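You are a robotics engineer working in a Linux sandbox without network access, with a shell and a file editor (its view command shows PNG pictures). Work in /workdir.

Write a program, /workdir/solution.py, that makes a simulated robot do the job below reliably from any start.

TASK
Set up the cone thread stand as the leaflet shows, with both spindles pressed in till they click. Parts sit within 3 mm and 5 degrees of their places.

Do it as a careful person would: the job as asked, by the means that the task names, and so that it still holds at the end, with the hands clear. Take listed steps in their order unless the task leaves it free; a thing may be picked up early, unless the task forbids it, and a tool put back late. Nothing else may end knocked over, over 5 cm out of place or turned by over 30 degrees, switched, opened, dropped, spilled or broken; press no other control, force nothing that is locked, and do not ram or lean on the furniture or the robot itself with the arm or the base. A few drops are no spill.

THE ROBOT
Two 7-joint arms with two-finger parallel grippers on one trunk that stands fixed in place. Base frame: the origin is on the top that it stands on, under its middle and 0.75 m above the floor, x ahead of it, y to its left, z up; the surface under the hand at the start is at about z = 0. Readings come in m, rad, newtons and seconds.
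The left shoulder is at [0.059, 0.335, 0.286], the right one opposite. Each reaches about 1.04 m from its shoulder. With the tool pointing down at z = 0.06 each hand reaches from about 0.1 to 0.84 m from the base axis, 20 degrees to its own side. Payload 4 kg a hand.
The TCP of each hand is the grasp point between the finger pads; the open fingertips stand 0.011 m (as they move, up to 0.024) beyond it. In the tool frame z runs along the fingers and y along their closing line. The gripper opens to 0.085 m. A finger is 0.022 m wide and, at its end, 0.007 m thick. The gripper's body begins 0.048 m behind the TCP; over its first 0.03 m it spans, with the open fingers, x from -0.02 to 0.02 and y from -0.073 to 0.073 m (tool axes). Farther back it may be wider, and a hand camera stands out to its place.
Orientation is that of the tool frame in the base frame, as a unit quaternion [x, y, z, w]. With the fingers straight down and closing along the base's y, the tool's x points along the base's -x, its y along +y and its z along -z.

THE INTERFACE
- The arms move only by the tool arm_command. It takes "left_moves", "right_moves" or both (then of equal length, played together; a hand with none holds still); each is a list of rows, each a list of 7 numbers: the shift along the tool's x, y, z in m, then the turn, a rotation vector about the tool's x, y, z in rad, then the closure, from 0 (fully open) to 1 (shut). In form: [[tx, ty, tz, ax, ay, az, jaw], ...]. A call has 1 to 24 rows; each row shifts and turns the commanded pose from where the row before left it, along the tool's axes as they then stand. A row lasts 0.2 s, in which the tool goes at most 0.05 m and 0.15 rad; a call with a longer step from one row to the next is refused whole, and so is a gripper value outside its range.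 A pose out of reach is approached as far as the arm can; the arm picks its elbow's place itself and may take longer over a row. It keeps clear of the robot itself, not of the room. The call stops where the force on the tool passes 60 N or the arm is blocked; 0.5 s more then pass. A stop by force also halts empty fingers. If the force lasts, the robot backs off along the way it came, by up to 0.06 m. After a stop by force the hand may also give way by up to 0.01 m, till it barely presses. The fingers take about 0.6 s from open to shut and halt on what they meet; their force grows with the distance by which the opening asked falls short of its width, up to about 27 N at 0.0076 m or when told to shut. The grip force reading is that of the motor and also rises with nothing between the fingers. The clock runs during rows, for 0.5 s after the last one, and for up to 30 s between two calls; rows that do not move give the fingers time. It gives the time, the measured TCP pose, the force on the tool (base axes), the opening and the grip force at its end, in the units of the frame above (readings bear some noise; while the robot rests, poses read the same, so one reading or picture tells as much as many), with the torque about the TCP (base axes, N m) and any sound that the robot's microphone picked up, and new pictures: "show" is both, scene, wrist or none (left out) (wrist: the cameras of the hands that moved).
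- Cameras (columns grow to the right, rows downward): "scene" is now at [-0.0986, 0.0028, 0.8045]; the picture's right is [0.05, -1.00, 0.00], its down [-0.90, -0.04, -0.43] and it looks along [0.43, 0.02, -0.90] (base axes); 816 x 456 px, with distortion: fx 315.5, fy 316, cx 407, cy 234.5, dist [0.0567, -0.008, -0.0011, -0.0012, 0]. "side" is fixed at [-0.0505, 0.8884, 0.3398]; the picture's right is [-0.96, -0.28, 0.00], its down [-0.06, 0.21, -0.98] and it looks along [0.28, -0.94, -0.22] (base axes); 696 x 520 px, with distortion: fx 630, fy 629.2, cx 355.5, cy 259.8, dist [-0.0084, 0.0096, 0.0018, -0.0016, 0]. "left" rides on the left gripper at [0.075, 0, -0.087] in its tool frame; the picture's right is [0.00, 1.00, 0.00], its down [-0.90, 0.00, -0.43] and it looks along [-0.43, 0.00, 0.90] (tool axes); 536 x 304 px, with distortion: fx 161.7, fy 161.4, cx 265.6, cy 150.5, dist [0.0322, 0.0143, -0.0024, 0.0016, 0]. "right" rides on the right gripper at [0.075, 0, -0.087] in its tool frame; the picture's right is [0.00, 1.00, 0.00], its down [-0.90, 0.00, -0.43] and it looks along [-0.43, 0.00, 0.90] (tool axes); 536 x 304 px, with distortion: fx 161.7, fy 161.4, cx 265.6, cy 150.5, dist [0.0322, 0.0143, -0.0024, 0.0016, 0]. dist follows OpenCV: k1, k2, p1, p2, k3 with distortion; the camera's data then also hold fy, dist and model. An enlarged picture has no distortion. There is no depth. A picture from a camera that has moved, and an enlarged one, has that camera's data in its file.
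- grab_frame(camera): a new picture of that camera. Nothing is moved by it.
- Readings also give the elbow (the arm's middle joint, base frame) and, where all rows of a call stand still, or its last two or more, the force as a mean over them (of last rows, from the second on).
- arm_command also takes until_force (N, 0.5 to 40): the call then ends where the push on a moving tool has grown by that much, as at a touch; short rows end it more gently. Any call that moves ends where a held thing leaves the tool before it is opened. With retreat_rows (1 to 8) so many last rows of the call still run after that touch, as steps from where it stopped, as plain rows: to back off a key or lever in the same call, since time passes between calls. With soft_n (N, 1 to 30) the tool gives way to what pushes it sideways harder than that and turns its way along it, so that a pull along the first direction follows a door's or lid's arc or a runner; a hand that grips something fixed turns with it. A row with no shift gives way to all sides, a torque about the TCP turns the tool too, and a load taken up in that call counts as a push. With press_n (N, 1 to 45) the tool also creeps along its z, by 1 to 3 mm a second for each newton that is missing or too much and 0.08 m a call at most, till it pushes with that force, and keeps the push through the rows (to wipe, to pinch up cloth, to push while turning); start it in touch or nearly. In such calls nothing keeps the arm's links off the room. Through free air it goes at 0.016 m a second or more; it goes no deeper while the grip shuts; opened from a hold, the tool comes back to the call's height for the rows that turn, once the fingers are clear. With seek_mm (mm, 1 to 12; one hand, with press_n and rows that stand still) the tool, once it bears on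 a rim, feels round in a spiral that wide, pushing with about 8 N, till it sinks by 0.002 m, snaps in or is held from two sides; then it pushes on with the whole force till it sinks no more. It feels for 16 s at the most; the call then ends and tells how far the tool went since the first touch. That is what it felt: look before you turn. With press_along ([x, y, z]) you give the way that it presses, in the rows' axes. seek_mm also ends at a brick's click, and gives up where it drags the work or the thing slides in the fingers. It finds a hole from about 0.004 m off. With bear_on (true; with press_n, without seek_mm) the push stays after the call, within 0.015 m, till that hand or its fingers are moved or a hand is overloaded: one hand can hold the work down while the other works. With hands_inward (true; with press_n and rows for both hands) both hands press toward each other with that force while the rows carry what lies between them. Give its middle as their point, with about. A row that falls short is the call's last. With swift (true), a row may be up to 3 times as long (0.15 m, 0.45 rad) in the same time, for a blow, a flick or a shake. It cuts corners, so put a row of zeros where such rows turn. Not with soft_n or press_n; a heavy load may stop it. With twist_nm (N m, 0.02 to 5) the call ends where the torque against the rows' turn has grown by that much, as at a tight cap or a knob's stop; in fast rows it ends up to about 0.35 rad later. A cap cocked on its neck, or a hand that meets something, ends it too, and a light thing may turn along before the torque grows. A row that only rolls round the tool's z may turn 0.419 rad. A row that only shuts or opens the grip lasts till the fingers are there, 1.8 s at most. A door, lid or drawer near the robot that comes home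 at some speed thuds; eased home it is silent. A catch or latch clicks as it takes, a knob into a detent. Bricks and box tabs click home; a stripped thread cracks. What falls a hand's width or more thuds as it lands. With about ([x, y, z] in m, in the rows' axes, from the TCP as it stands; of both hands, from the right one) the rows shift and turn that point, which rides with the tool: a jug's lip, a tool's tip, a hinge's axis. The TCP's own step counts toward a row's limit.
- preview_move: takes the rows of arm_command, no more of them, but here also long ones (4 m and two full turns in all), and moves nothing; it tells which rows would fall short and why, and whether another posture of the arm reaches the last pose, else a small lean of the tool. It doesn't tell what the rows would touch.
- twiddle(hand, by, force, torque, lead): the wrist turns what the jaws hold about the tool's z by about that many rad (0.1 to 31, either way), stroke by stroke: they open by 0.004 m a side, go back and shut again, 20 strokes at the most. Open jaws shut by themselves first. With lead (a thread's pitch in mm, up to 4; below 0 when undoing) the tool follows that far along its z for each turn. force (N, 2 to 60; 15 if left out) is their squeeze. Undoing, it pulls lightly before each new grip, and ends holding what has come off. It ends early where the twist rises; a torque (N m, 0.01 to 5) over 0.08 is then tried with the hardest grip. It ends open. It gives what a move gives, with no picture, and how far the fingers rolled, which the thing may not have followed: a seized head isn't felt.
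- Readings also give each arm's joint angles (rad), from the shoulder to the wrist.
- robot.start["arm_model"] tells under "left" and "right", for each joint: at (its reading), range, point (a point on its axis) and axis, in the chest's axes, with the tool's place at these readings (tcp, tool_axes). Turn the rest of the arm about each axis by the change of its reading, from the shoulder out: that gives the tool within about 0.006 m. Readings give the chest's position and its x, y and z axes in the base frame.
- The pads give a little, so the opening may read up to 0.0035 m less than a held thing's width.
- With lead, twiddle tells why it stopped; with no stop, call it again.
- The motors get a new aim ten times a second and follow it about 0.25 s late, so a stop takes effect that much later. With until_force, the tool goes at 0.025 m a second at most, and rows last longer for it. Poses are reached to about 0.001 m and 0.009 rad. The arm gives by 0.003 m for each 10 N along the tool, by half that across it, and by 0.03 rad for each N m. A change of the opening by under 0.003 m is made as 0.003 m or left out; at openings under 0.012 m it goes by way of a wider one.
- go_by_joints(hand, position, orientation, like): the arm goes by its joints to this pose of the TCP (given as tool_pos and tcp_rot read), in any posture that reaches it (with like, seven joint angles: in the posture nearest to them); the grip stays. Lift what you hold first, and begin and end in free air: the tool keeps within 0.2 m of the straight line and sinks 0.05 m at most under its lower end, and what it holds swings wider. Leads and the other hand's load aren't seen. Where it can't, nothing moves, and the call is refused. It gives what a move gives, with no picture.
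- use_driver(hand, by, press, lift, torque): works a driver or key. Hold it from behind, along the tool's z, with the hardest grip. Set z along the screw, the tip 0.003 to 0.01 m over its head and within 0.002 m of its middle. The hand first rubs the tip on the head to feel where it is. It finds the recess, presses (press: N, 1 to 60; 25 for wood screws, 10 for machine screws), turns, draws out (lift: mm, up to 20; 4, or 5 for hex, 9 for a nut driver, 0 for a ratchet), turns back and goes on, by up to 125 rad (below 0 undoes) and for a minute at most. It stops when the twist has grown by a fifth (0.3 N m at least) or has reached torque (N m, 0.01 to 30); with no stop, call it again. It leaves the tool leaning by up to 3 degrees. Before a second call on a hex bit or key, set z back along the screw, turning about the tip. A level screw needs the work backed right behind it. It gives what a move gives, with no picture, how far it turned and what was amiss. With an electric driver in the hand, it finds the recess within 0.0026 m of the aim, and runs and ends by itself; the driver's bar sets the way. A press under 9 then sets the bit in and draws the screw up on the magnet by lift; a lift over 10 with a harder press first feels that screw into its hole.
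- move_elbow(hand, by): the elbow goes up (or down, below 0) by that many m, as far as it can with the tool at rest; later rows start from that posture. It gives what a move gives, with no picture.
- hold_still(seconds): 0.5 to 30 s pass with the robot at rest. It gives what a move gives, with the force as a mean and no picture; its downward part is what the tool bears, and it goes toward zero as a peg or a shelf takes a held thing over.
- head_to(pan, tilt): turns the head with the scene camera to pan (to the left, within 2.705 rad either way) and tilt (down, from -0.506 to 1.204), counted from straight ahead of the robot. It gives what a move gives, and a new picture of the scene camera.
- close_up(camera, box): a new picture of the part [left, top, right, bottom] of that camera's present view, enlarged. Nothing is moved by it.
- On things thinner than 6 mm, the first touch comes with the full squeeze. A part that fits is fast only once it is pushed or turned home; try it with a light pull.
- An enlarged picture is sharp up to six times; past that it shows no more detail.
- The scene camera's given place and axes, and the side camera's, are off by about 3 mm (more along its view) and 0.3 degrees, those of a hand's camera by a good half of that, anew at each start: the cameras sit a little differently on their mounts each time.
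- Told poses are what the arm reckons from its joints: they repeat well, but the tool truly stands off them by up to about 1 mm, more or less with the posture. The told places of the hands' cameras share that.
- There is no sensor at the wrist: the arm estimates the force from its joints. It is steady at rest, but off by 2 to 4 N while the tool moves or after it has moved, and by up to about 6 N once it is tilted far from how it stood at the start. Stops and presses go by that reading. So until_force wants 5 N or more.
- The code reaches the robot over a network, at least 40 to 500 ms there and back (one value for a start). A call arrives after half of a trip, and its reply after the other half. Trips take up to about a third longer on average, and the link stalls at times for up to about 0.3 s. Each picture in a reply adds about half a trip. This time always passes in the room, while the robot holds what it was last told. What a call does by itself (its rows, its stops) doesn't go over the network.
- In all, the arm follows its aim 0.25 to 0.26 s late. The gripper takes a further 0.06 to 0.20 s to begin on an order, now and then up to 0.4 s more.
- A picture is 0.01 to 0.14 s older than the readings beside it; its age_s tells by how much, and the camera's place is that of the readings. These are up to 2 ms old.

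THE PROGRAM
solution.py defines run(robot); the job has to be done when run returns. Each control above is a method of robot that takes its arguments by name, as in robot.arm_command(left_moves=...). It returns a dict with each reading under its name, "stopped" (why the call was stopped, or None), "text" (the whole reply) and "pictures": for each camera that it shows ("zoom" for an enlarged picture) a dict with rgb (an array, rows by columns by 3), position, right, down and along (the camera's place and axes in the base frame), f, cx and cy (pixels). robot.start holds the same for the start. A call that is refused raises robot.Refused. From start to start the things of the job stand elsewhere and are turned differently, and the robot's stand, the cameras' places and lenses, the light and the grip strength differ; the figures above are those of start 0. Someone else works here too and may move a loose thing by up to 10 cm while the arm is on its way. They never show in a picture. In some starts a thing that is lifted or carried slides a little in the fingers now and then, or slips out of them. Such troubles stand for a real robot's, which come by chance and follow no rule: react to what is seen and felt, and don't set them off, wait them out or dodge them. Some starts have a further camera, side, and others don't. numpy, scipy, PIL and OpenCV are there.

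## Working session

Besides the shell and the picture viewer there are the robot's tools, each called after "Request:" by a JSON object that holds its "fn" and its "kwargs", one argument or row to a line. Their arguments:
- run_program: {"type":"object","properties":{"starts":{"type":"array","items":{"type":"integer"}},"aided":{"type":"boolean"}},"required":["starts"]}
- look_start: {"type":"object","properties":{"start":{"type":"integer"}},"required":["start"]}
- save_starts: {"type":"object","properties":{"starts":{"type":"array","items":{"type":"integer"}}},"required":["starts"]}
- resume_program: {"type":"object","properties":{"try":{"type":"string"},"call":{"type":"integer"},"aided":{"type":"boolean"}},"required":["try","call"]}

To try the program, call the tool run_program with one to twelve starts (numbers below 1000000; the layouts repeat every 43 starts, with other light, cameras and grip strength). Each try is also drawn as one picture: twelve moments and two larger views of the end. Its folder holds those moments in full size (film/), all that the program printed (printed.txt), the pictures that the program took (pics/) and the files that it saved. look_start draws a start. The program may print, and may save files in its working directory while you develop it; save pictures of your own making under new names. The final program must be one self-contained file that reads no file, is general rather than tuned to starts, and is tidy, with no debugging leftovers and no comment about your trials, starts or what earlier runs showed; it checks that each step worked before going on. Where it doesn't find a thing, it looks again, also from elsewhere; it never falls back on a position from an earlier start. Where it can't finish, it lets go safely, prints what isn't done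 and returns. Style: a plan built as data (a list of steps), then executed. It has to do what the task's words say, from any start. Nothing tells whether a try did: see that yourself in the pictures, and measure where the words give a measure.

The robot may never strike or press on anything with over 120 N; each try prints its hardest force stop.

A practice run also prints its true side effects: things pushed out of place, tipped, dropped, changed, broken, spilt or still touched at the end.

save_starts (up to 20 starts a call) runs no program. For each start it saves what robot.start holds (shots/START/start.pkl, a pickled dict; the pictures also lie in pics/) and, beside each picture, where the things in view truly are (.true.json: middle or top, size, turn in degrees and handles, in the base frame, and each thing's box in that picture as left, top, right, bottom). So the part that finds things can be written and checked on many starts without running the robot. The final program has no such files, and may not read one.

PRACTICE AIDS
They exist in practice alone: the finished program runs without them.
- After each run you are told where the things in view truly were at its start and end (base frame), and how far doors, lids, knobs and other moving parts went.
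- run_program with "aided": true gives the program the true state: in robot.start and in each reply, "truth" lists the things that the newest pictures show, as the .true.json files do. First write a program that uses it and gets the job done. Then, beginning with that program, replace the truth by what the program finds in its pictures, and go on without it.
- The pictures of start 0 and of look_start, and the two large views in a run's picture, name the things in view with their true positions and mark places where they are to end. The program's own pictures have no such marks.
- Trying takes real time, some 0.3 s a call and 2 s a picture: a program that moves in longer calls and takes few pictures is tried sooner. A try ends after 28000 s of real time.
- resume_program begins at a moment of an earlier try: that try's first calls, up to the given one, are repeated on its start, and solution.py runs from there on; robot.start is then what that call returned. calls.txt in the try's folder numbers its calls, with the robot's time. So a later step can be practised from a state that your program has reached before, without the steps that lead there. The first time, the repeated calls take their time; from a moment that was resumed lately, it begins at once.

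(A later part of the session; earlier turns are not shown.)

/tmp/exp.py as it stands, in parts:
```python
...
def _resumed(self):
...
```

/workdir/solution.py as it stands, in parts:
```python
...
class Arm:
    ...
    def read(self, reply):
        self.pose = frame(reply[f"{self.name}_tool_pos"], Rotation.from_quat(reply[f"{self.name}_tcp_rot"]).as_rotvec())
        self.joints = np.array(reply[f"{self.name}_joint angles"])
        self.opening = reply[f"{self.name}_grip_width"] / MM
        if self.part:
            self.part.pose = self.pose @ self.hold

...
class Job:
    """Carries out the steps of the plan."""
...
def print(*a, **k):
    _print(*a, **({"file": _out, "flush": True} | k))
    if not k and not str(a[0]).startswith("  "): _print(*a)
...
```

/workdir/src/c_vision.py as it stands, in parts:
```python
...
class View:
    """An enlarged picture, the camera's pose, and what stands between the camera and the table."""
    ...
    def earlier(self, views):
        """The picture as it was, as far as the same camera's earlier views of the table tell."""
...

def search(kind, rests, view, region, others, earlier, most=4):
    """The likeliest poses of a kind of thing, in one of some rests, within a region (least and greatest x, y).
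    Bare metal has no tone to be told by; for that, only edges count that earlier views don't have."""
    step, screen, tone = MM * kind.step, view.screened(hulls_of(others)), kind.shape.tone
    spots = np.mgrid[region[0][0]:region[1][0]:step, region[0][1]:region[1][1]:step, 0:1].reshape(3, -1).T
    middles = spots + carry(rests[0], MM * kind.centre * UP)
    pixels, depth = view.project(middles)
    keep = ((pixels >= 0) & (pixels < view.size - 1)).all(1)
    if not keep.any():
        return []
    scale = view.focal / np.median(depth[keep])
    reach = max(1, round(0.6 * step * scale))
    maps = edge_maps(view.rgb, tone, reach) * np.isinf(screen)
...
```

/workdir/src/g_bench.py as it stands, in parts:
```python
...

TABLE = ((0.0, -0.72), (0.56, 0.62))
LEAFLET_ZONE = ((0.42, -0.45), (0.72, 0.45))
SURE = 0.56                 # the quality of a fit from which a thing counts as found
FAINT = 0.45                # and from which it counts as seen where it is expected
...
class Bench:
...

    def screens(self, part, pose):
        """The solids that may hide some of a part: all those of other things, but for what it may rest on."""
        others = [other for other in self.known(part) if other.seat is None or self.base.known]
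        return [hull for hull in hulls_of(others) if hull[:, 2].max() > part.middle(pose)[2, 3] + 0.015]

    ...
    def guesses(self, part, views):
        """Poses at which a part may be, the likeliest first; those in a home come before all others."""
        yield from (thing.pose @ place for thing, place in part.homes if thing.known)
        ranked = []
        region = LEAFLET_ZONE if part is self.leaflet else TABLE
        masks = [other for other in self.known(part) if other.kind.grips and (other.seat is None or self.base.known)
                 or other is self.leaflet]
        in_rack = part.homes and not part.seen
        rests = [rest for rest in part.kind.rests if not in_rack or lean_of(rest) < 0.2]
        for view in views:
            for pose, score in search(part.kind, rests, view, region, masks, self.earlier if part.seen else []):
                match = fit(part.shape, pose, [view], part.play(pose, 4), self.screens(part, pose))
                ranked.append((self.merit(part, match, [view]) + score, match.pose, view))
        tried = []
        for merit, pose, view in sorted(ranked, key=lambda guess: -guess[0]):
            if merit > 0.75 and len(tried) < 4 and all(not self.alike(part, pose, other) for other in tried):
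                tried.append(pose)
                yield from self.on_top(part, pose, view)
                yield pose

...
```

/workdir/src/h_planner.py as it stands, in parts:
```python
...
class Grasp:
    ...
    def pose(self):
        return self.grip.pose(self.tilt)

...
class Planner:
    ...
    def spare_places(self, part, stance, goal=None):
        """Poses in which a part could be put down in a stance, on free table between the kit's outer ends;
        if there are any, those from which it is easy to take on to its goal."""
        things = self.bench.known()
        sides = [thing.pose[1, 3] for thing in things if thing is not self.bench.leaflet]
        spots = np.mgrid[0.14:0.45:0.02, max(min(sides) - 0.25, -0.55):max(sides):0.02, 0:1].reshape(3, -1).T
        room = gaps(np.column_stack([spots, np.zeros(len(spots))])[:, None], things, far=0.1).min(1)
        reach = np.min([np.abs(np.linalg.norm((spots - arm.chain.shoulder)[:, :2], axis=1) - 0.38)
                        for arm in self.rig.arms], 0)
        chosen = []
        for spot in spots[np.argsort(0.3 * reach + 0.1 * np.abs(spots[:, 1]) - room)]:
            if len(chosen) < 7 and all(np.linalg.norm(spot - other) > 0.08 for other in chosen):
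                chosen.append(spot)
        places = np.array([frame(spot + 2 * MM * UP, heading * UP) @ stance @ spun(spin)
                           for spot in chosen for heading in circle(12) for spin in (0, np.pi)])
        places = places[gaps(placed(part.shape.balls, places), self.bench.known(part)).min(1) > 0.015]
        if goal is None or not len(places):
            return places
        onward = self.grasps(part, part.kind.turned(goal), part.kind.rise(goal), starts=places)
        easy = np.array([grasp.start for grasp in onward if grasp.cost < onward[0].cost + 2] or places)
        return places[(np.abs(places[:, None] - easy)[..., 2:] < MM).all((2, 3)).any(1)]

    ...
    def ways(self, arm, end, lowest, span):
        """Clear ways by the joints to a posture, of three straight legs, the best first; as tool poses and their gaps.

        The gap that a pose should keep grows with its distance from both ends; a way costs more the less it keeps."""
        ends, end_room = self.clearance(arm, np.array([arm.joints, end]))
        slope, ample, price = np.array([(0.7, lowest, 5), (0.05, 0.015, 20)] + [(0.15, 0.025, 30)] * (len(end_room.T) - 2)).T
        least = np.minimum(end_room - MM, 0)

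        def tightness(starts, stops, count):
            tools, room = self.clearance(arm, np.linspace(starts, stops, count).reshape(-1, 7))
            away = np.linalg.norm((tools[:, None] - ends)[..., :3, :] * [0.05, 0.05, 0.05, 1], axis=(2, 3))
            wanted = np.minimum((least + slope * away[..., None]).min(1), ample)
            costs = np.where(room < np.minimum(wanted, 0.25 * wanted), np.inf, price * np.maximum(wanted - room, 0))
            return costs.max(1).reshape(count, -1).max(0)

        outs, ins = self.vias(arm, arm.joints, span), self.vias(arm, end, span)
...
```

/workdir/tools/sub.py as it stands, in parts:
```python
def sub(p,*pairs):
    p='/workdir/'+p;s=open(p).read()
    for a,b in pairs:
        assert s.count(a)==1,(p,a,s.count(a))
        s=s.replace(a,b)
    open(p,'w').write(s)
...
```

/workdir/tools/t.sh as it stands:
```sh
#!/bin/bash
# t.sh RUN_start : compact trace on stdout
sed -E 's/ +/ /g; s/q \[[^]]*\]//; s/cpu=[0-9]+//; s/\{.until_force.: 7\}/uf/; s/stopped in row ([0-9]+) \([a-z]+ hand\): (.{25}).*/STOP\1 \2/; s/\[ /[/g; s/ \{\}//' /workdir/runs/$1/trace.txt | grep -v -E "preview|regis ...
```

```bash
cd /workdir && python3 - <<'E'
exec(open('/workdir/tools/sub.py').read())
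sub('src/g_bench.py',
('''TABLE = ((0.0, -0.72), (0.56, 0.62))
LEAFLET_ZONE = ((0.42, -0.45), (0.72, 0.45))
''','''TABLE_ZONE = ((0.0, -0.72), (0.56, 0.62))       # the least and the greatest x and y
LEAFLET_ZONE = ((0.42, -0.45), (0.72, 0.45))
'''),
('''    def screens(self, part, pose):''','''    def zone(self, near, far, margin):
        """The zone between two values of x that is by a margin wider than the base and the boards stand."""
        sides = [part.pose[1, 3] for part in self.parts if part.seen and part.kind.deck]
        return (near, min(sides) - margin), (far, max(sides) + margin)

    def screens(self, part, pose):'''),
('''        region = LEAFLET_ZONE if part is self.leaflet else TABLE
''','''        zone = LEAFLET_ZONE if part is self.leaflet else self.zone(0, 0.56, 0.33) if part.seen else TABLE_ZONE
'''),
("search(part.kind, rests, view, region, masks,","search(part.kind, rests, view, zone, masks,"))
sub('src/c_vision.py',
("def search(kind, rests, view, region, others","def search(kind, rests, view, zone, others"),
("within a region (least and greatest x, y).","within a zone of the table."),
("np.mgrid[region[0][0]:region[1][0]:step, region[0][1]:region[1][1]:step, 0:1]","np.mgrid[zone[0][0]:zone[1][0]:step, zone[0][1]:zone[1][1]:step, 0:1]"))
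sub('src/h_planner.py',
('''        sides = [thing.pose[1, 3] for thing in things if thing is not self.bench.leaflet]
        spots = np.mgrid[0.14:0.45:0.02, max(min(sides) - 0.25, -0.55):max(sides):0.02, 0:1].reshape(3, -1).T
''','''        (near, right), (far, left) = self.bench.zone(0.14, 0.45, 0.06)
        spots = np.mgrid[near:far:0.02, max(right - 0.2, -0.55):left:0.02, 0:1].reshape(3, -1).T
'''),
('''        The gap that a pose should keep grows with its distance from both ends; a way costs more the less it keeps."""
''','''        The gap that a pose should keep grows with its distance from both ends; a way costs more the less it keeps,
        and the farther it takes a load from the open table."""
'''),
('''            return costs.max(1).reshape(count, -1).max(0)
''','''            spots = tools[:, :2, 3]
            astray = np.linalg.norm(spots - np.clip(spots, *self.bench.zone(0.1, 0.45, 0.2)), axis=1) if arm.part else 0
            return (costs.max(1) + 5 * astray).reshape(count, -1).max(0)
'''))
E
cat >> tools/mkresume.py <<'E'
import base64
L=pickle.load(open(f'/workdir/runs/{run}/log.pkl','rb'))
blob=base64.b64encode(pickle.dumps(L['views'][4:8])).decode()
open('/tmp/exp.py','a').write(f'''
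import base64
def _resumed2(self):
    _resumed(self)
    for e in pickle.loads(base64.b64decode("{blob}")):
        p=dict(e['pic']);p['rgb']=cv2.imdecode(p['rgb'],1)
        cam=next(c for c in [self.rig.scene,*self.rig.cameras.values()] if c.name==e['cam'])
        v=View(cam,p,e['pose'],e['doubt']);sc=cv2.imdecode(e['screen'],-1).astype(np.float32)/1e4;v.screen=np.where(sc>6.4,np.inf,sc).astype(np.float32)
        self.bench.earlier.append(v)
Job.survey=_resumed2
''')
E
python3 tools/mkresume.py 020_start54 0 "spindle"; echo 'PLAN[:]=PLAN[:2]' >> /tmp/exp.py; echo 'SURVEY[4]=(np.array(SURVEY[3])@frame([0,.06,.008])).tolist()' >> /tmp/exp.py; ./build.sh dev /tmp/exp.py; ls -la solution.py; python3 -c "
import pickle;L=pickle.load(open('runs/020_start54/log.pkl','rb'));print([v['cam'] for v in L['views'][:10]])"
```

```text
2059 solution.py
-rw-r--r-- 1 agent agent 2330388 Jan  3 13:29 solution.py
['left', 'right', 'scene', 'scene', 'scene', 'scene', 'left', 'right', 'scene', 'right']
```

Request:
{"fn": "resume_program", "kwargs": {
  "try": "020_start54",
  "call": 86
}}

```text
start 54: the program ran to its end; ended at 348 s after 128 calls; force stops 0; side effects: none; picture: runs/027_start54/film.png
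truly, at the start (base frame, m): thread stand base middle [0.183, -0.18, 0.017], turned 104.0 degrees; cone holder middle [0.222, 0.054, 0.027], turned 61.0 degrees; thread cone middle [0.185, -0.482, 0.051], turned 10.0 degrees; cone holder middle [0.3, -0.011, 0.027], turned 63.0 degrees; thread cone middle [0.277, -0.411, 0.051], turned 115.0 degrees; guide mast middle [0.334, -0.439, 0.121], turned -87.0 degrees; spindle middle [0.31, 0.085, 0.051], turned -90.0 degrees; spindle middle [0.31, 0.035, 0.051], turned -90.0 degrees; thread stand leaflet middle [0.521, -0.252, 0.133], turned -95.0 degrees; spindle board middle [0.255, 0.035, 0.012], turned -90.0 degrees; thread cone board middle [0.274, -0.442, 0.017], turned -87.0 degrees
truly, at the end (base frame, m): thread stand base middle [0.183, -0.18, 0.017], turned 104.0 degrees; cone holder middle [0.222, 0.054, 0.027], turned 61.0 degrees; thread cone middle [0.185, -0.482, 0.051], turned 10.0 degrees; cone holder middle [0.3, -0.011, 0.027], turned 63.0 degrees; thread cone middle [0.277, -0.411, 0.051], turned 115.0 degrees; guide mast middle [0.334, -0.439, 0.121], turned -87.0 degrees; spindle middle [0.197, -0.236, 0.05], turned -61.0 degrees; spindle middle [0.17, -0.123, 0.05], turned 145.0 degrees; doll quilt middle [0.384, 0.264, 0.021], its own corners [[0.357, 0.3, 0.001], [0.293, 0.168, 0.013], [0.444, 0.176, 0.001], [0.398, 0.353, 0.005]], 28% lying open; thread cone board middle [0.274, -0.442, 0.017], turned -87.0 degrees; thread stand leaflet middle [0.521, -0.252, 0.133], turned -95.0 degrees
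done: press the left spindle into the base
done: press the right spindle into the base
```

```bash
cd /workdir; cat runs/027_start54/trace.txt | sed -E 's/ +/ /g; s/q \[[^]]*\]//; s/\{.until_force.: 7\}/uf/; s/stopped in row ([0-9]+) \([a-z]+ hand\): (.{25}).*/STOP\1 \2/; s/\[ /[/g; s/ \{\}//' | grep -v -E "preview|register|genexpr" | awk '/^done/{f=1} f' | cut -c1-150 | head -40
```

```text
done: press the left spindle into the base
#83 t=277 cpu=12 right 16 [0.3486, -0.4902, 0.37] F [2.2, 0.5, -1.1] w 0.0285  
#84 t=279 cpu=12 right 1 [0.3486, -0.4902, 0.37] F [2.2, 0.3, -1.3] w 0.0851  
#85 t=280 cpu=12 left 1 [0.3482, 0.3702, 0.3697] F [-0.7, 0.4, 0.8] w 0.0237  
#87 t=287 cpu=12 left 24 [0.3394, -0.1869, 0.1836] F [0.1, 0.3, 0.0] w 0.0237  
#88 t=289 cpu=12 left 6 [0.2252, -0.2807, 0.119] F [0.4, 1.3, 1.1] w 0.0237  
 fit122 follow SPINDLE ['l48', 's49'] q0.90/0.90 [0.89 0.91] [1. 0.87] at [214.1 -323.8 -1.3] moved [0.3 -1.1 -1.7] lean 67.8
#91 t=291 cpu=12 left 2 [0.2152, -0.2972, 0.1173] F [-0.7, 1.1, 0.6] w 0.0237  
#92 t=294 cpu=12 left 7 uf [0.2155, -0.2971, 0.0829] F [-0.3, 0.7, 0.8] w 0.0237  
 fit123 follow SPINDLE ['l50'] q0.85/0.85 [0.85] [1.] at [214.2 -324. 0.8] moved [0.1 -0.3 2.1] lean 69.5
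#94 t=295 cpu=12 left 1 [0.2168, -0.2936, 0.083] F [0.3, 0.0, 0.6] w 0.0237  
#95 t=298 cpu=12 left 8 uf [0.2174, -0.2949, 0.0442] F [0.1, 1.1, 1.6] w 0.0237  
 fit124 follow SPINDLE ['l51'] q0.89/0.89 [0.89] [1.] at [214.1 -323.7 2.4] moved [-0.2 0.3 1.6] lean 68.9
#97 t=302 cpu=12 left 14 uf [0.2185, -0.2951, 0.0299] F [0.1, 1.2, 1.4] w 0.0237  
 grasp left spindle tilt 70 pinch cost 13.6
#98 t=303 cpu=12 left 1 [0.2185, -0.295, 0.0297] F [0.2, 1.2, 1.4] w 0.0081  
#99 t=304 cpu=12 left 3 [0.2183, -0.2943, 0.0629] F [0.1, 0.6, -0.5] w 0.0081  
#101 t=311 cpu=13 left 24 [0.1898, -0.2575, 0.1839] F [-0.2, 0.9, -2.1] w 0.0081  
#102 t=316 cpu=13 left 24 [0.1893, -0.1719, 0.1486] F [0.5, -1.3, -1.7] w 0.0081  
#103 t=318 cpu=13 left 3 [0.1812, -0.1176, 0.0916] F [1.1, -1.0, -2.3] w 0.0081  
 fit125 follow BASE ['l52', 's53'] q0.90/0.88 [0.83 0.92] [0.29 0.89] at [183.6 -179.2 -0.5] moved [1. 0.6 0.3] lean 0.1
#106 t=321 cpu=13 left 5 uf [0.1836, -0.1158, 0.0704] F [1.0, -1.1, -2.4] w 0.0081  
 fit129 gauge SPINDLE ['l54', 's55', 'r56'] q0.85/0.85 [0.99 0.73 0.82] [0.52 0.52 0.47] at [171. -122. 34.5] moved [0.6 1. 1.1] lean 0.3
 align spindle [-1.14 -0.86 -11.52] 0.26 [0.99 0.73 0.82] [0.31 0.36 0.32]
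#110 t=324 cpu=13 left 3 uf [0.1824, -0.1167, 0.0589] F [1.1, -1.3, -2.7] w 0.0081  
 fit133 gauge SPINDLE ['l57', 's58', 'r59'] q0.86/0.86 [0.98 0.75 0.83] [0.56 0.51 0.44] at [169.8 -122.8 22.6] moved [-0.3 0.1 -0.3] lean 0.2
 align spindle [0.03 0. 0.39] 0.23 [0.98 0.75 0.83] [0.31 0.34 0.33]
#114 t=328 cpu=14 left 8 uf [0.1825, -0.1167, 0.049] F [1.0, -0.7, -2.8] w 0.0081  
 down False [0.1 0. -9.9] 5.7 False
#115 t=331 cpu=14 left 8 uf [0.1823, -0.1168, 0.0442] F [1.0, -0.7, -1.5] w 0.0081  STOP7 the force on the tool cha
 down True [-0.1 -0.2 -14.7] 0.9 False
#116 t=333 cpu=14 left 5 {'until_force': 25} [0.1822, -0.1163, 0.0429] F [1.7, 1.2, 11.1] w 0.0081  ['heard: snap']
 down False [-0.3 0.4 -16. ] -0.4 True
#117 t=334 cpu=14 left 1 [0.1822, -0.1163, 0.0429] F [0.5, -1.0, -2.8] w 0.0285  
#118 t=336 cpu=14 left 4 [0.2477, -0.0805, 0.0659] F [-0.8, -0.5, -2.4] w 0.0285  
 fit137 gauge SPINDLE ['l60', 's61', 'r62'] q0.79/0.79 [0.82 0.76 0.79] [1. 1. 1.] at [169.6 -122.8 6.6] moved [-0.2 0. -0.4] lean 0.2
 seated [0.09 0.21 -0.38] 0.2 [0.82 0.76 0.79]
done: press the right spindle into the base
#123 t=344 cpu=14 left 24 [0.405, 0.2698, 0.3109] F [0.8, -0.6, 0.0] w 0.0285  
#124 t=346 cpu=14 left 8 [0.35, 0.3696, 0.3706] F [0.5, 1.9, 0.6] w 0.0285  
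```

```bash
cd /workdir && OMP_NUM_THREADS=1 timeout 570 python3 tools/kin.py plain 2>&1 | tail -12 | cut -c1-250
```

```text
8/0 plain cpu 20 rows 710 gap 2.8 self@take.close_in.feel.go | the red cone had to be moved first
16/0 plain cpu 28 rows 880 gap 7.0 base@attempt.insert.lower.go | the blue cone had to be moved first; no way to carry the red cone to its place
27/0 plain cpu 20 rows 753 gap 6.7 mast@fetch.set_aside.take.travel | the blue cone had to be moved first
30/0 plain cpu 16 rows 735 gap 7.0 base@attempt.insert.lower.go | the blue cone had to be moved first
32/0 plain cpu 25 rows 873 gap 7.0 base@attempt.insert.lower.go | the red cone had to be moved first; the blue cone had to be moved first
35/0 plain cpu 21 rows 670 gap 7.0 base@attempt.insert.lower.go | the red cone had to be moved first
42/0 plain cpu 22 rows 756 gap 6.6 leaflet@take.close_in.feel.go | the red cone had to be moved first
ok 43 of 43
```

```bash
cd /workdir && awk 'length>120 && !/# DEV$/ {print FILENAME":"FNR": "$0}' src/*.py; cat src/a_geometry.py | head -40; python3 -m pyflakes --version 2>/dev/null
```

```text
src/h_planner.py:125:             seeds, cost = arm.chain.postures(tools, np.zeros(len(tools)), np.full(len(tools), flip)), np.zeros(len(tools))
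src/h_planner.py:147:         hidden = gaps_to_line(hand_at(tools, width), np.tile(goals[:, :3, 3], (len(grips), 1)), self.rig.scene.pose[None, :3, 3])
src/h_planner.py:187:         others = [other for other in self.bench.known(part) if other.kind.grips and other.seat is None and not other.racked]
src/h_planner.py:220:         tools = np.array([frame((-radius - RUN_UP, draw.uniform(-0.012, 0.012), 0), draw.normal(size=3) * [0.45, 0.45, 0])
src/h_planner.py:250:                     onward = [pick[-1].min() for pick in self.picks(shifted(part.guises(), length * way), part.kind, others)]
src/h_planner.py:293:         slope, ample, price = np.array([(0.7, lowest, 5), (0.05, 0.015, 20)] + [(0.15, 0.025, 30)] * (len(end_room.T) - 2)).T
src/i_job.py:278:             if astray and self.rig.feel(arm, hover @ inverse(arm.hold), 0.004) or self.trim(arm, arm.hold[:3, 3], hover[:3, 3]):
src/i_job.py:316:                    for cost, tool in zip(self.planner.rate(arm, tools, 0, self.bench.known(part), LIFT), tools) if cost < np.inf]
import functools
import itertools
import re
from dataclasses import dataclass

import cv2
import numpy as np
from scipy.ndimage import gaussian_filter1d, maximum_filter1d
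from scipy.spatial.transform import Rotation

HANDS = ("left", "right")
UP = np.array([0.0, 0.0, 1.0])
MM = 0.001
DEG = np.pi / 180
WIDE_OPEN = 85


# ---------------------------------------------------------------- geometry

def unit(v):
    v = np.asarray(v, float)
    return v / np.maximum(np.linalg.norm(v, axis=-1, keepdims=True), 1e-12)


def frame(position=(0, 0, 0), turn=(0, 0, 0)):
    """A pose (4 x 4) from a position and a rotation vector."""
    pose = np.eye(4)
    pose[:3, :3] = Rotation.from_rotvec(turn).as_matrix()
    pose[:3, 3] = position
    return pose


def spun(yaw):
    return frame(turn=yaw * UP)


def inverse(pose):
    back = np.eye(4)
    back[:3, :3] = pose[:3, :3].T
    back[:3, 3] = -pose[:3, 3] @ pose[:3, :3]
```

```bash
cd /workdir && sed -n 40,200p src/a_geometry.py; cat src/d_chain.py
```

```text
    back[:3, 3] = -pose[:3, 3] @ pose[:3, :3]
    return back


def carry(pose, points):
    """Points given in a pose's own axes, in the axes that the pose is given in."""
    return np.asarray(points) @ pose[:3, :3].T + pose[:3, 3]


def shifted(pose, by):
    return frame(by) @ pose


def at_height(pose, height):
    return shifted(pose, (height - pose[2, 3]) * UP)


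def turn_between(a, b):
    """The rotation vector, in a's axes, that turns pose a into pose b."""
    return Rotation.from_matrix(a[:3, :3].T @ b[:3, :3]).as_rotvec()


def apart(a, b):
    """Distance and angle between two poses."""
    return np.linalg.norm(a[:3, 3] - b[:3, 3]), np.linalg.norm(turn_between(a, b))


def blend(a, b, share):
    pose = a @ frame(turn=share * turn_between(a, b))
    pose[:3, 3] += share * (b[:3, 3] - a[:3, 3])
    return pose


def lean_of(pose):
    return float(np.arccos(np.clip(pose[2, 2], -1, 1)))


def yaw_of(pose):
    return float(np.arctan2(pose[1, 0], pose[0, 0]))


def circle(count):
    return np.arange(count) * 2 * np.pi / count


def line(start, end, stride):
    """Poses after start up to end, at most a stride (m) and four times that (rad) apart."""
    distance, angle = apart(start, end)
    count = max(1, int(np.ceil(max(distance / stride, angle / min(4 * stride, 0.14)))))
    return [blend(start, end, (index + 1) / count) for index in range(count)]


# ---------------------------------------------------------------- arm kinematics

class Chain:
    """Forward and inverse kinematics of one arm, for many postures at once."""

    def __init__(self, model, chest):
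        self.at = np.array(model["at"])
        self.low, self.high = np.array(model["range"]).T
        self.points = carry(chest, model["point"])
        self.axes = unit(np.array(model["axis"]) @ chest[:3, :3].T)
        tool = frame(model["tcp"], Rotation.from_matrix(np.array(model["tool_axes"]).T).as_rotvec())
        self.tool = chest @ tool
        self.shoulder = self.points[1]

    def forward(self, joints):
        """Each joint's point and axis, and the tool's pose, for rows of joint angles."""
        angles = np.atleast_2d(joints) - self.at
        turn = np.tile(np.eye(3), (len(angles), 1, 1))
        shift = np.zeros((len(angles), 3))
        points, axes = [], []
        for angle, point, axis in zip(angles.T, self.points, self.axes):
            points.append(turn @ point + shift)
            axes.append(turn @ axis)
            cross = np.cross(np.eye(3), axis)
            angle = angle[:, None, None]
            turn = turn @ (np.eye(3) + np.sin(angle) * cross + (1 - np.cos(angle)) * (cross @ cross))
            shift = points[-1] - turn @ point
        tools = np.tile(np.eye(4), (len(angles), 1, 1))
        tools[:, :3, :3] = turn @ self.tool[:3, :3]
        tools[:, :3, 3] = turn @ self.tool[:3, 3] + shift
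        return np.stack(points, 1), np.stack(axes, 1), tools

    def solve(self, tools, seeds, rounds=14):
        """Joint angles near the seeds that reach the tool poses, and which of them do."""
        joints = np.array(seeds, float)
        for _ in range(rounds):
            points, axes, now = self.forward(joints)
            turn = Rotation.from_matrix(tools[:, :3, :3] @ now[:, :3, :3].transpose(0, 2, 1)).as_rotvec()
            error = np.concatenate([tools[:, :3, 3] - now[:, :3, 3], 0.3 * turn], 1)
            if np.abs(error).max() < 1e-4:
                break
            slope = np.concatenate([np.cross(axes, now[:, None, :3, 3] - points), 0.3 * axes], 2)
            normal = slope.transpose(0, 2, 1) @ slope + 1e-4 * np.eye(6)
            step = (slope @ np.linalg.solve(normal, error[..., None]))[..., 0]
            joints += step / np.maximum(1, np.abs(step).max(1, keepdims=True) / 0.6)
        return joints, np.abs(error).max(1) < MM

    def margin(self, joints):
        """How far the joint that is nearest to its end is from it."""
        return np.minimum(joints - self.low, self.high - joints).min(-1)

    def postures(self, tools, swivel, flip):
        """First guesses for the joints: the elbow up and swung by swivel, the wrist flipped or not."""
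        points, axes, rest = (each[0] for each in self.forward(np.zeros(7)))
        upper, fore, hand = np.diff([*points[1::2, 2], rest[2, 3]])
        line = tools[:, :3, 3] - hand * tools[:, :3, 2] - self.shoulder
        reach = np.clip(np.linalg.norm(line, axis=1, keepdims=True), upper - fore + 0.01, upper + fore - 0.001)
        line = unit(line)
        side = unit(np.cross(UP, line))
        bulge = np.cos(swivel)[:, None] * np.cross(line, side) + np.sin(swivel)[:, None] * side
        along = (upper ** 2 - fore ** 2 + reach ** 2) / (2 * reach)
        first = (along * line + np.sqrt(upper ** 2 - along ** 2) * bulge) / upper
        second = (reach * line - upper * first) / fore
        hinge = unit(np.cross(first, second))
        arm = np.stack([np.cross(hinge, first), hinge, first], 2)
        forearm = np.stack([np.cross(hinge, second), hinge, second], 2)
        wrist = forearm.transpose(0, 2, 1) @ tools[:, :3, :3] @ rest[:3, :3].T
        elbow = np.arccos(np.clip((first * second).sum(1, keepdims=True), -1, 1))
        behind = (first[:, :2] * line[:, :2]).sum(1) < 0
        joints = np.hstack([self.ball_joint(arm, behind), elbow, self.ball_joint(wrist, flip)])
        joints[:, ::2] *= np.sign(axes[::2, 2])
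        return joints

    @staticmethod
    def ball_joint(turns, flip):
        """The roll, bend and roll that make up each turn."""
        sign = np.where(flip, -1.0, 1.0)
        return np.stack([np.arctan2(sign * turns[:, 1, 2], sign * turns[:, 0, 2]),
                         sign * np.arccos(np.clip(turns[:, 2, 2], -1, 1)),
                         np.arctan2(sign * turns[:, 2, 1], -sign * turns[:, 2, 0])], 1)
```

```bash
cd /workdir && cat src/b_shapes.py
```

```text
# ---------------------------------------------------------------- shapes of the things

class Shape:
    """A rigid thing: solids for distances and lines of sight, edge samples for its outline."""

    SPACING = 3 * MM

    def __init__(self, tone=None):
        self.tone = None if tone is None else np.array(tone, np.float32)
        self.solids = []
        self.hulls = []
        self.edges = np.zeros((0, 4, 3))
        self.sharp = np.zeros(0, bool)
        self.length = np.zeros(0)
        self.toned = np.zeros(0, bool)
        self.balls = np.zeros((0, 4))

    def body(self, profile, half=(0, 0), at=(0, 0, 0), turn=(0, 0, 0), sharp=(0, -1), toned=True):
        """Add a rectangle of these half sides, widened at each height by the profile's (radius, z); in mm."""
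        profile, half, place = MM * np.array(profile, float), MM * np.array(half), frame(MM * np.array(at), turn)
        rings = np.array([self.ring(half, radius, z, profile[:, 0].max() > 0) for radius, z in profile])
        around = np.roll(rings, -1, 1) - rings
        rise = np.diff(rings, axis=0)
        faces = unit(np.cross(around[1:] + around[:-1], rise))
        cap = np.broadcast_to(UP, faces[:1].shape)
        normals = np.concatenate([-cap, faces, cap])
        creases = {index % len(rings) for index in sharp}
        for k, ring in enumerate(rings):
            self.lines(place, ring, around[k], normals[k], normals[k + 1], k in creases, toned)
        for k, face in enumerate(faces):
            self.lines(place, rings[k], rise[k], face, np.roll(face, 1, 0), len(face) == 4, toned)
        for k, ((r0, z0), (r1, z1)) in enumerate(zip(profile, profile[1:])):
            if z1 > z0:
                self.solids.append((inverse(place), half, r0, r1, z0, z1))
                self.hulls.append(carry(place, rings[k:k + 2].reshape(-1, 3)))
                self.fill(place, half, r0, r1, z0, z1)
        return self

    def block(self, x, y, z, **more):
        """Add a box from its ranges along x, y and z in mm."""
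        return self.body([(0, z[0]), (0, z[1])], half=(np.ptp(x) / 2, np.ptp(y) / 2),
                         at=(np.mean(x), np.mean(y), 0), **more)

    def mark(self, at, radius=0, half=(0, 0), facing=1):
        """Add the outline of a hole or label on a level face; in mm."""
        ring = self.ring(MM * np.array(half), MM * radius, 0, radius > 0)
        normal = np.broadcast_to(facing * UP, ring.shape)
        self.lines(frame(MM * np.array(at)), ring, np.roll(ring, -1, 0) - ring, normal, normal, True, False)
        return self

    @staticmethod
    def ring(half, radius, z, rounded):
        angles = circle(48 if rounded else 4) + (np.pi / 48 if rounded else np.pi / 4)
        outward = np.stack([np.cos(angles), np.sin(angles)], 1)
        return np.column_stack([np.sign(outward) * half + radius * outward, np.full(len(angles), z)])

    def lines(self, place, starts, spans, faces_a, faces_b, sharp, toned):
        lengths = np.linalg.norm(spans, axis=1)
        counts = np.ceil(lengths / self.SPACING).astype(int)
        line = np.repeat(np.arange(len(counts)), counts)
        share = np.concatenate([(np.arange(count) + 0.5) / count for count in counts])
        samples = np.stack([starts[line] + share[:, None] * spans[line], unit(spans[line]),
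                            faces_a[line], faces_b[line]], 1) @ place[:3, :3].T
        samples[:, 0] += place[:3, 3]
        self.edges = np.concatenate([self.edges, samples])
        self.sharp = np.append(self.sharp, np.full(len(line), sharp))
        self.toned = np.append(self.toned, np.full(len(line), toned))
        self.length = np.append(self.length, lengths[line] / counts[line])

    def fill(self, place, half, r0, r1, z0, z1):
        """Add balls (x, y, z, radius) that stand in for a solid when it moves among others."""
        sides = np.array([*(half + min(r0, r1)), (z1 - z0) / 2])
        radius = max(sides.min(), 2 * MM)
        grids = [np.linspace(radius - side, side - radius, int(np.ceil(2 * (side - radius) / max(radius, 6 * MM))) + 1)
                 if side > radius else [0.0] for side in sides]
        centres = np.array(list(itertools.product(*grids))) + (z0 + z1) / 2 * UP
        slack = np.linalg.norm(np.maximum(np.abs(centres[:, :2]) - half, 0), axis=1) - max(r0, r1)
        centres = centres[slack <= 0]
        self.balls = np.concatenate([self.balls, np.column_stack([carry(place, centres), [radius] * len(centres)])])

    def distance(self, points):
        """Signed distance of points, given in the shape's own axes."""
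        nearest = np.inf
        for back, half, r0, r1, z0, z1 in self.solids:
            x, y, z = np.moveaxis(carry(back, points), -1, 0)
            dx, dy = np.abs(x) - half[0], np.abs(y) - half[1]
            side = np.hypot(np.maximum(dx, 0), np.maximum(dy, 0)) + np.minimum(np.maximum(dx, dy), 0)
            side -= r0 + (r1 - r0) * np.clip((z - z0) / (z1 - z0), 0, 1)
            end = np.maximum(z0 - z, z - z1)
            outside = np.hypot(np.maximum(side, 0), np.maximum(end, 0))
            nearest = np.minimum(nearest, outside + np.minimum(np.maximum(side, end), 0))
        return nearest


@dataclass(eq=False)
class Thing:
    """A shape at a pose."""
    shape: Shape
    pose: np.ndarray

    def distance(self, points):
        return self.shape.distance(carry(inverse(self.pose), points))


def hulls_of(things):
    """The corners of each solid of some things, where they are."""
    return [carry(thing.pose, hull) for thing in things for hull in thing.shape.hulls]
```

```bash
cd /workdir && grep -h "heard: snap" runs/*/trace.txt | grep -o "{'until_force': [0-9]*}" | sort | uniq -c; grep -l "fingertips" runs/*/trace.txt; grep -h "heard" runs/*/trace.txt | grep -o "heard: [^']*" | sort | uniq -c; grep -h "until_force': 25" runs/*/trace.txt | grep -o "F \[[^]]*\]" | sed -E 's/.*, //; s/\]//' | sort -n | tr '\n' ' '; echo; grep -h -E "is not home|did not go in|touched while|sought|met something|closed to" runs/0{15,17,18,19,20,25}*/trace.txt | sed -E 's/\[.*//' | sort | uniq -c
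```

```text
      1 {'until_force': 10}
     70 {'until_force': 25}
      2 {'until_force': 36}
      8 {'until_force': 40}
     40 {'until_force': 7}
runs/013_start17/trace.txt
runs/013_start24/trace.txt
runs/013_start27/trace.txt
runs/013_start30/trace.txt
runs/013_start32/trace.txt
runs/015_start17/trace.txt
runs/015_start35/trace.txt
runs/017_start10/trace.txt
    122 heard: snap
     45 heard: thud
2.1 8.1 8.6 9.1 10.4 10.5 10.6 10.7 10.9 11.1 11.1 11.6 11.6 11.9 12.0 12.0 12.3 12.3 12.6 12.6 12.8 12.9 12.9 12.9 13.0 13.1 13.1 13.2 13.3 13.3 13.4 13.4 13.5 13.6 13.8 13.9 14.0 14.1 14.1 14.1 14.2 14.3 14.3 14.4 14.4 14.6 14.6 14.8 14.9 14.9 15.1 15.1 15.1 15.2 15.2 15.3 15.5 15.5 15.6 15.6 15.6 16.1 16.1 16.3 16.4 16.4 16.5 16.8 16.8 17.0 17.0 17.1 17.2 17.7 18.2 18.2 19.0 19.2 20.9 
      8   sought 
      9   touched while aligning
     11 press the right spindle into the base: the fingers closed to 0 mm on the spindle
      8 press the right spindle into the base: the hand met something on its way to the spindle
      1 set the red cone on the left holder: the hand met something on its way to the red cone
      2 stand the mast in its socket, eyes over the cones: the fingers closed to 0 mm on the mast
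      2 stand the mast in its socket, eyes over the cones: the mast is not home
```

```bash
cd /workdir && for r in 015_start17 015_start35 017_start10; do echo == $r; tools/t.sh $r | grep -B12 "fingertips" | grep -E "down|fingertips|25|40|seated" | cut -c1-150 | head -8; done; grep -c -E "mast is not home" runs/0{15,17,18,19,20,25}*/trace.txt | grep -v ":0"; grep -c -E "closed to 0 mm on the spindle|met something" runs/0{15,17,18,19,20,25}*/trace.txt | grep -v ":0"
```

```text
== 015_start17
 down True [0.1 -0.4 -15.4] 0.9 False
#109 t=160  left 5 {'until_force': 25} [0.2969, -0.1059, 0.0963] F [-0.3, 1.2, 12.6] w 0.0075  
 down False [0.2 -1.6 -15.6] 0.7 False
#111 t=163  left 5 [0.2998, -0.1257, 0.1665] F [0.3, 0.4, -0.5] w 0.0276  
 seated [-0.16 0.33 0.58] 0.2 [0.83 0.76 0.82]
#115 t=166  left 1 [0.2995, -0.1257, 0.1666] F [0.2, 0.5, 0.0] w 0.0  
#121 t=175  left 13 {'until_force': 40} [0.2974, -0.1022, 0.1155] F [-4.3, 6.9, 33.4] w 0.0  ['heard: snap']
 fingertips True
== 015_start35
 down True [0.5 0.1 -15.8] 0.9 False
#102 t=122  left 5 {'until_force': 25} [0.2999, -0.035, 0.0947] F [-1.7, 1.1, 14.1] w 0.0076  
 down False [0.7 -0.4 -16.2] 0.5 False
 seated [-0.14 -0.23 1.22] 0.4 [0.79 0.62 0.75]
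#114 t=134  left 13 {'until_force': 40} [0.2963, -0.0349, 0.116] F [-0.2, 1.1, 3.6] w 0.0  STOP13 the force on the tool cha
 fingertips True
== 017_start10
 down False [-0.6 0.4 -21.7] -6.4 False
#128 t=172  left 1 {'until_force': 25} [0.2154, -0.0867, 0.0993] F [-1.7, -0.8, 2.1] w 0.0076  
 down False [-0.5 0.2 -21.3] -6.0 False
 seated [-0.16 0.29 0.87] 0.2 [0.81 0.65 0.75]
#140 t=186  left 13 {'until_force': 40} [0.2114, -0.0859, 0.1159] F [-4.1, 8.3, 38.5] w 0.0  ['heard: snap']
 fingertips True
runs/018_start3/trace.txt:1
runs/018_start4/trace.txt:1
runs/015_start5/trace.txt:9
runs/015_start8/trace.txt:1
runs/017_start13/trace.txt:5
runs/017_start22/trace.txt:2
runs/017_start3/trace.txt:2
runs/017_start5/trace.txt:1
```

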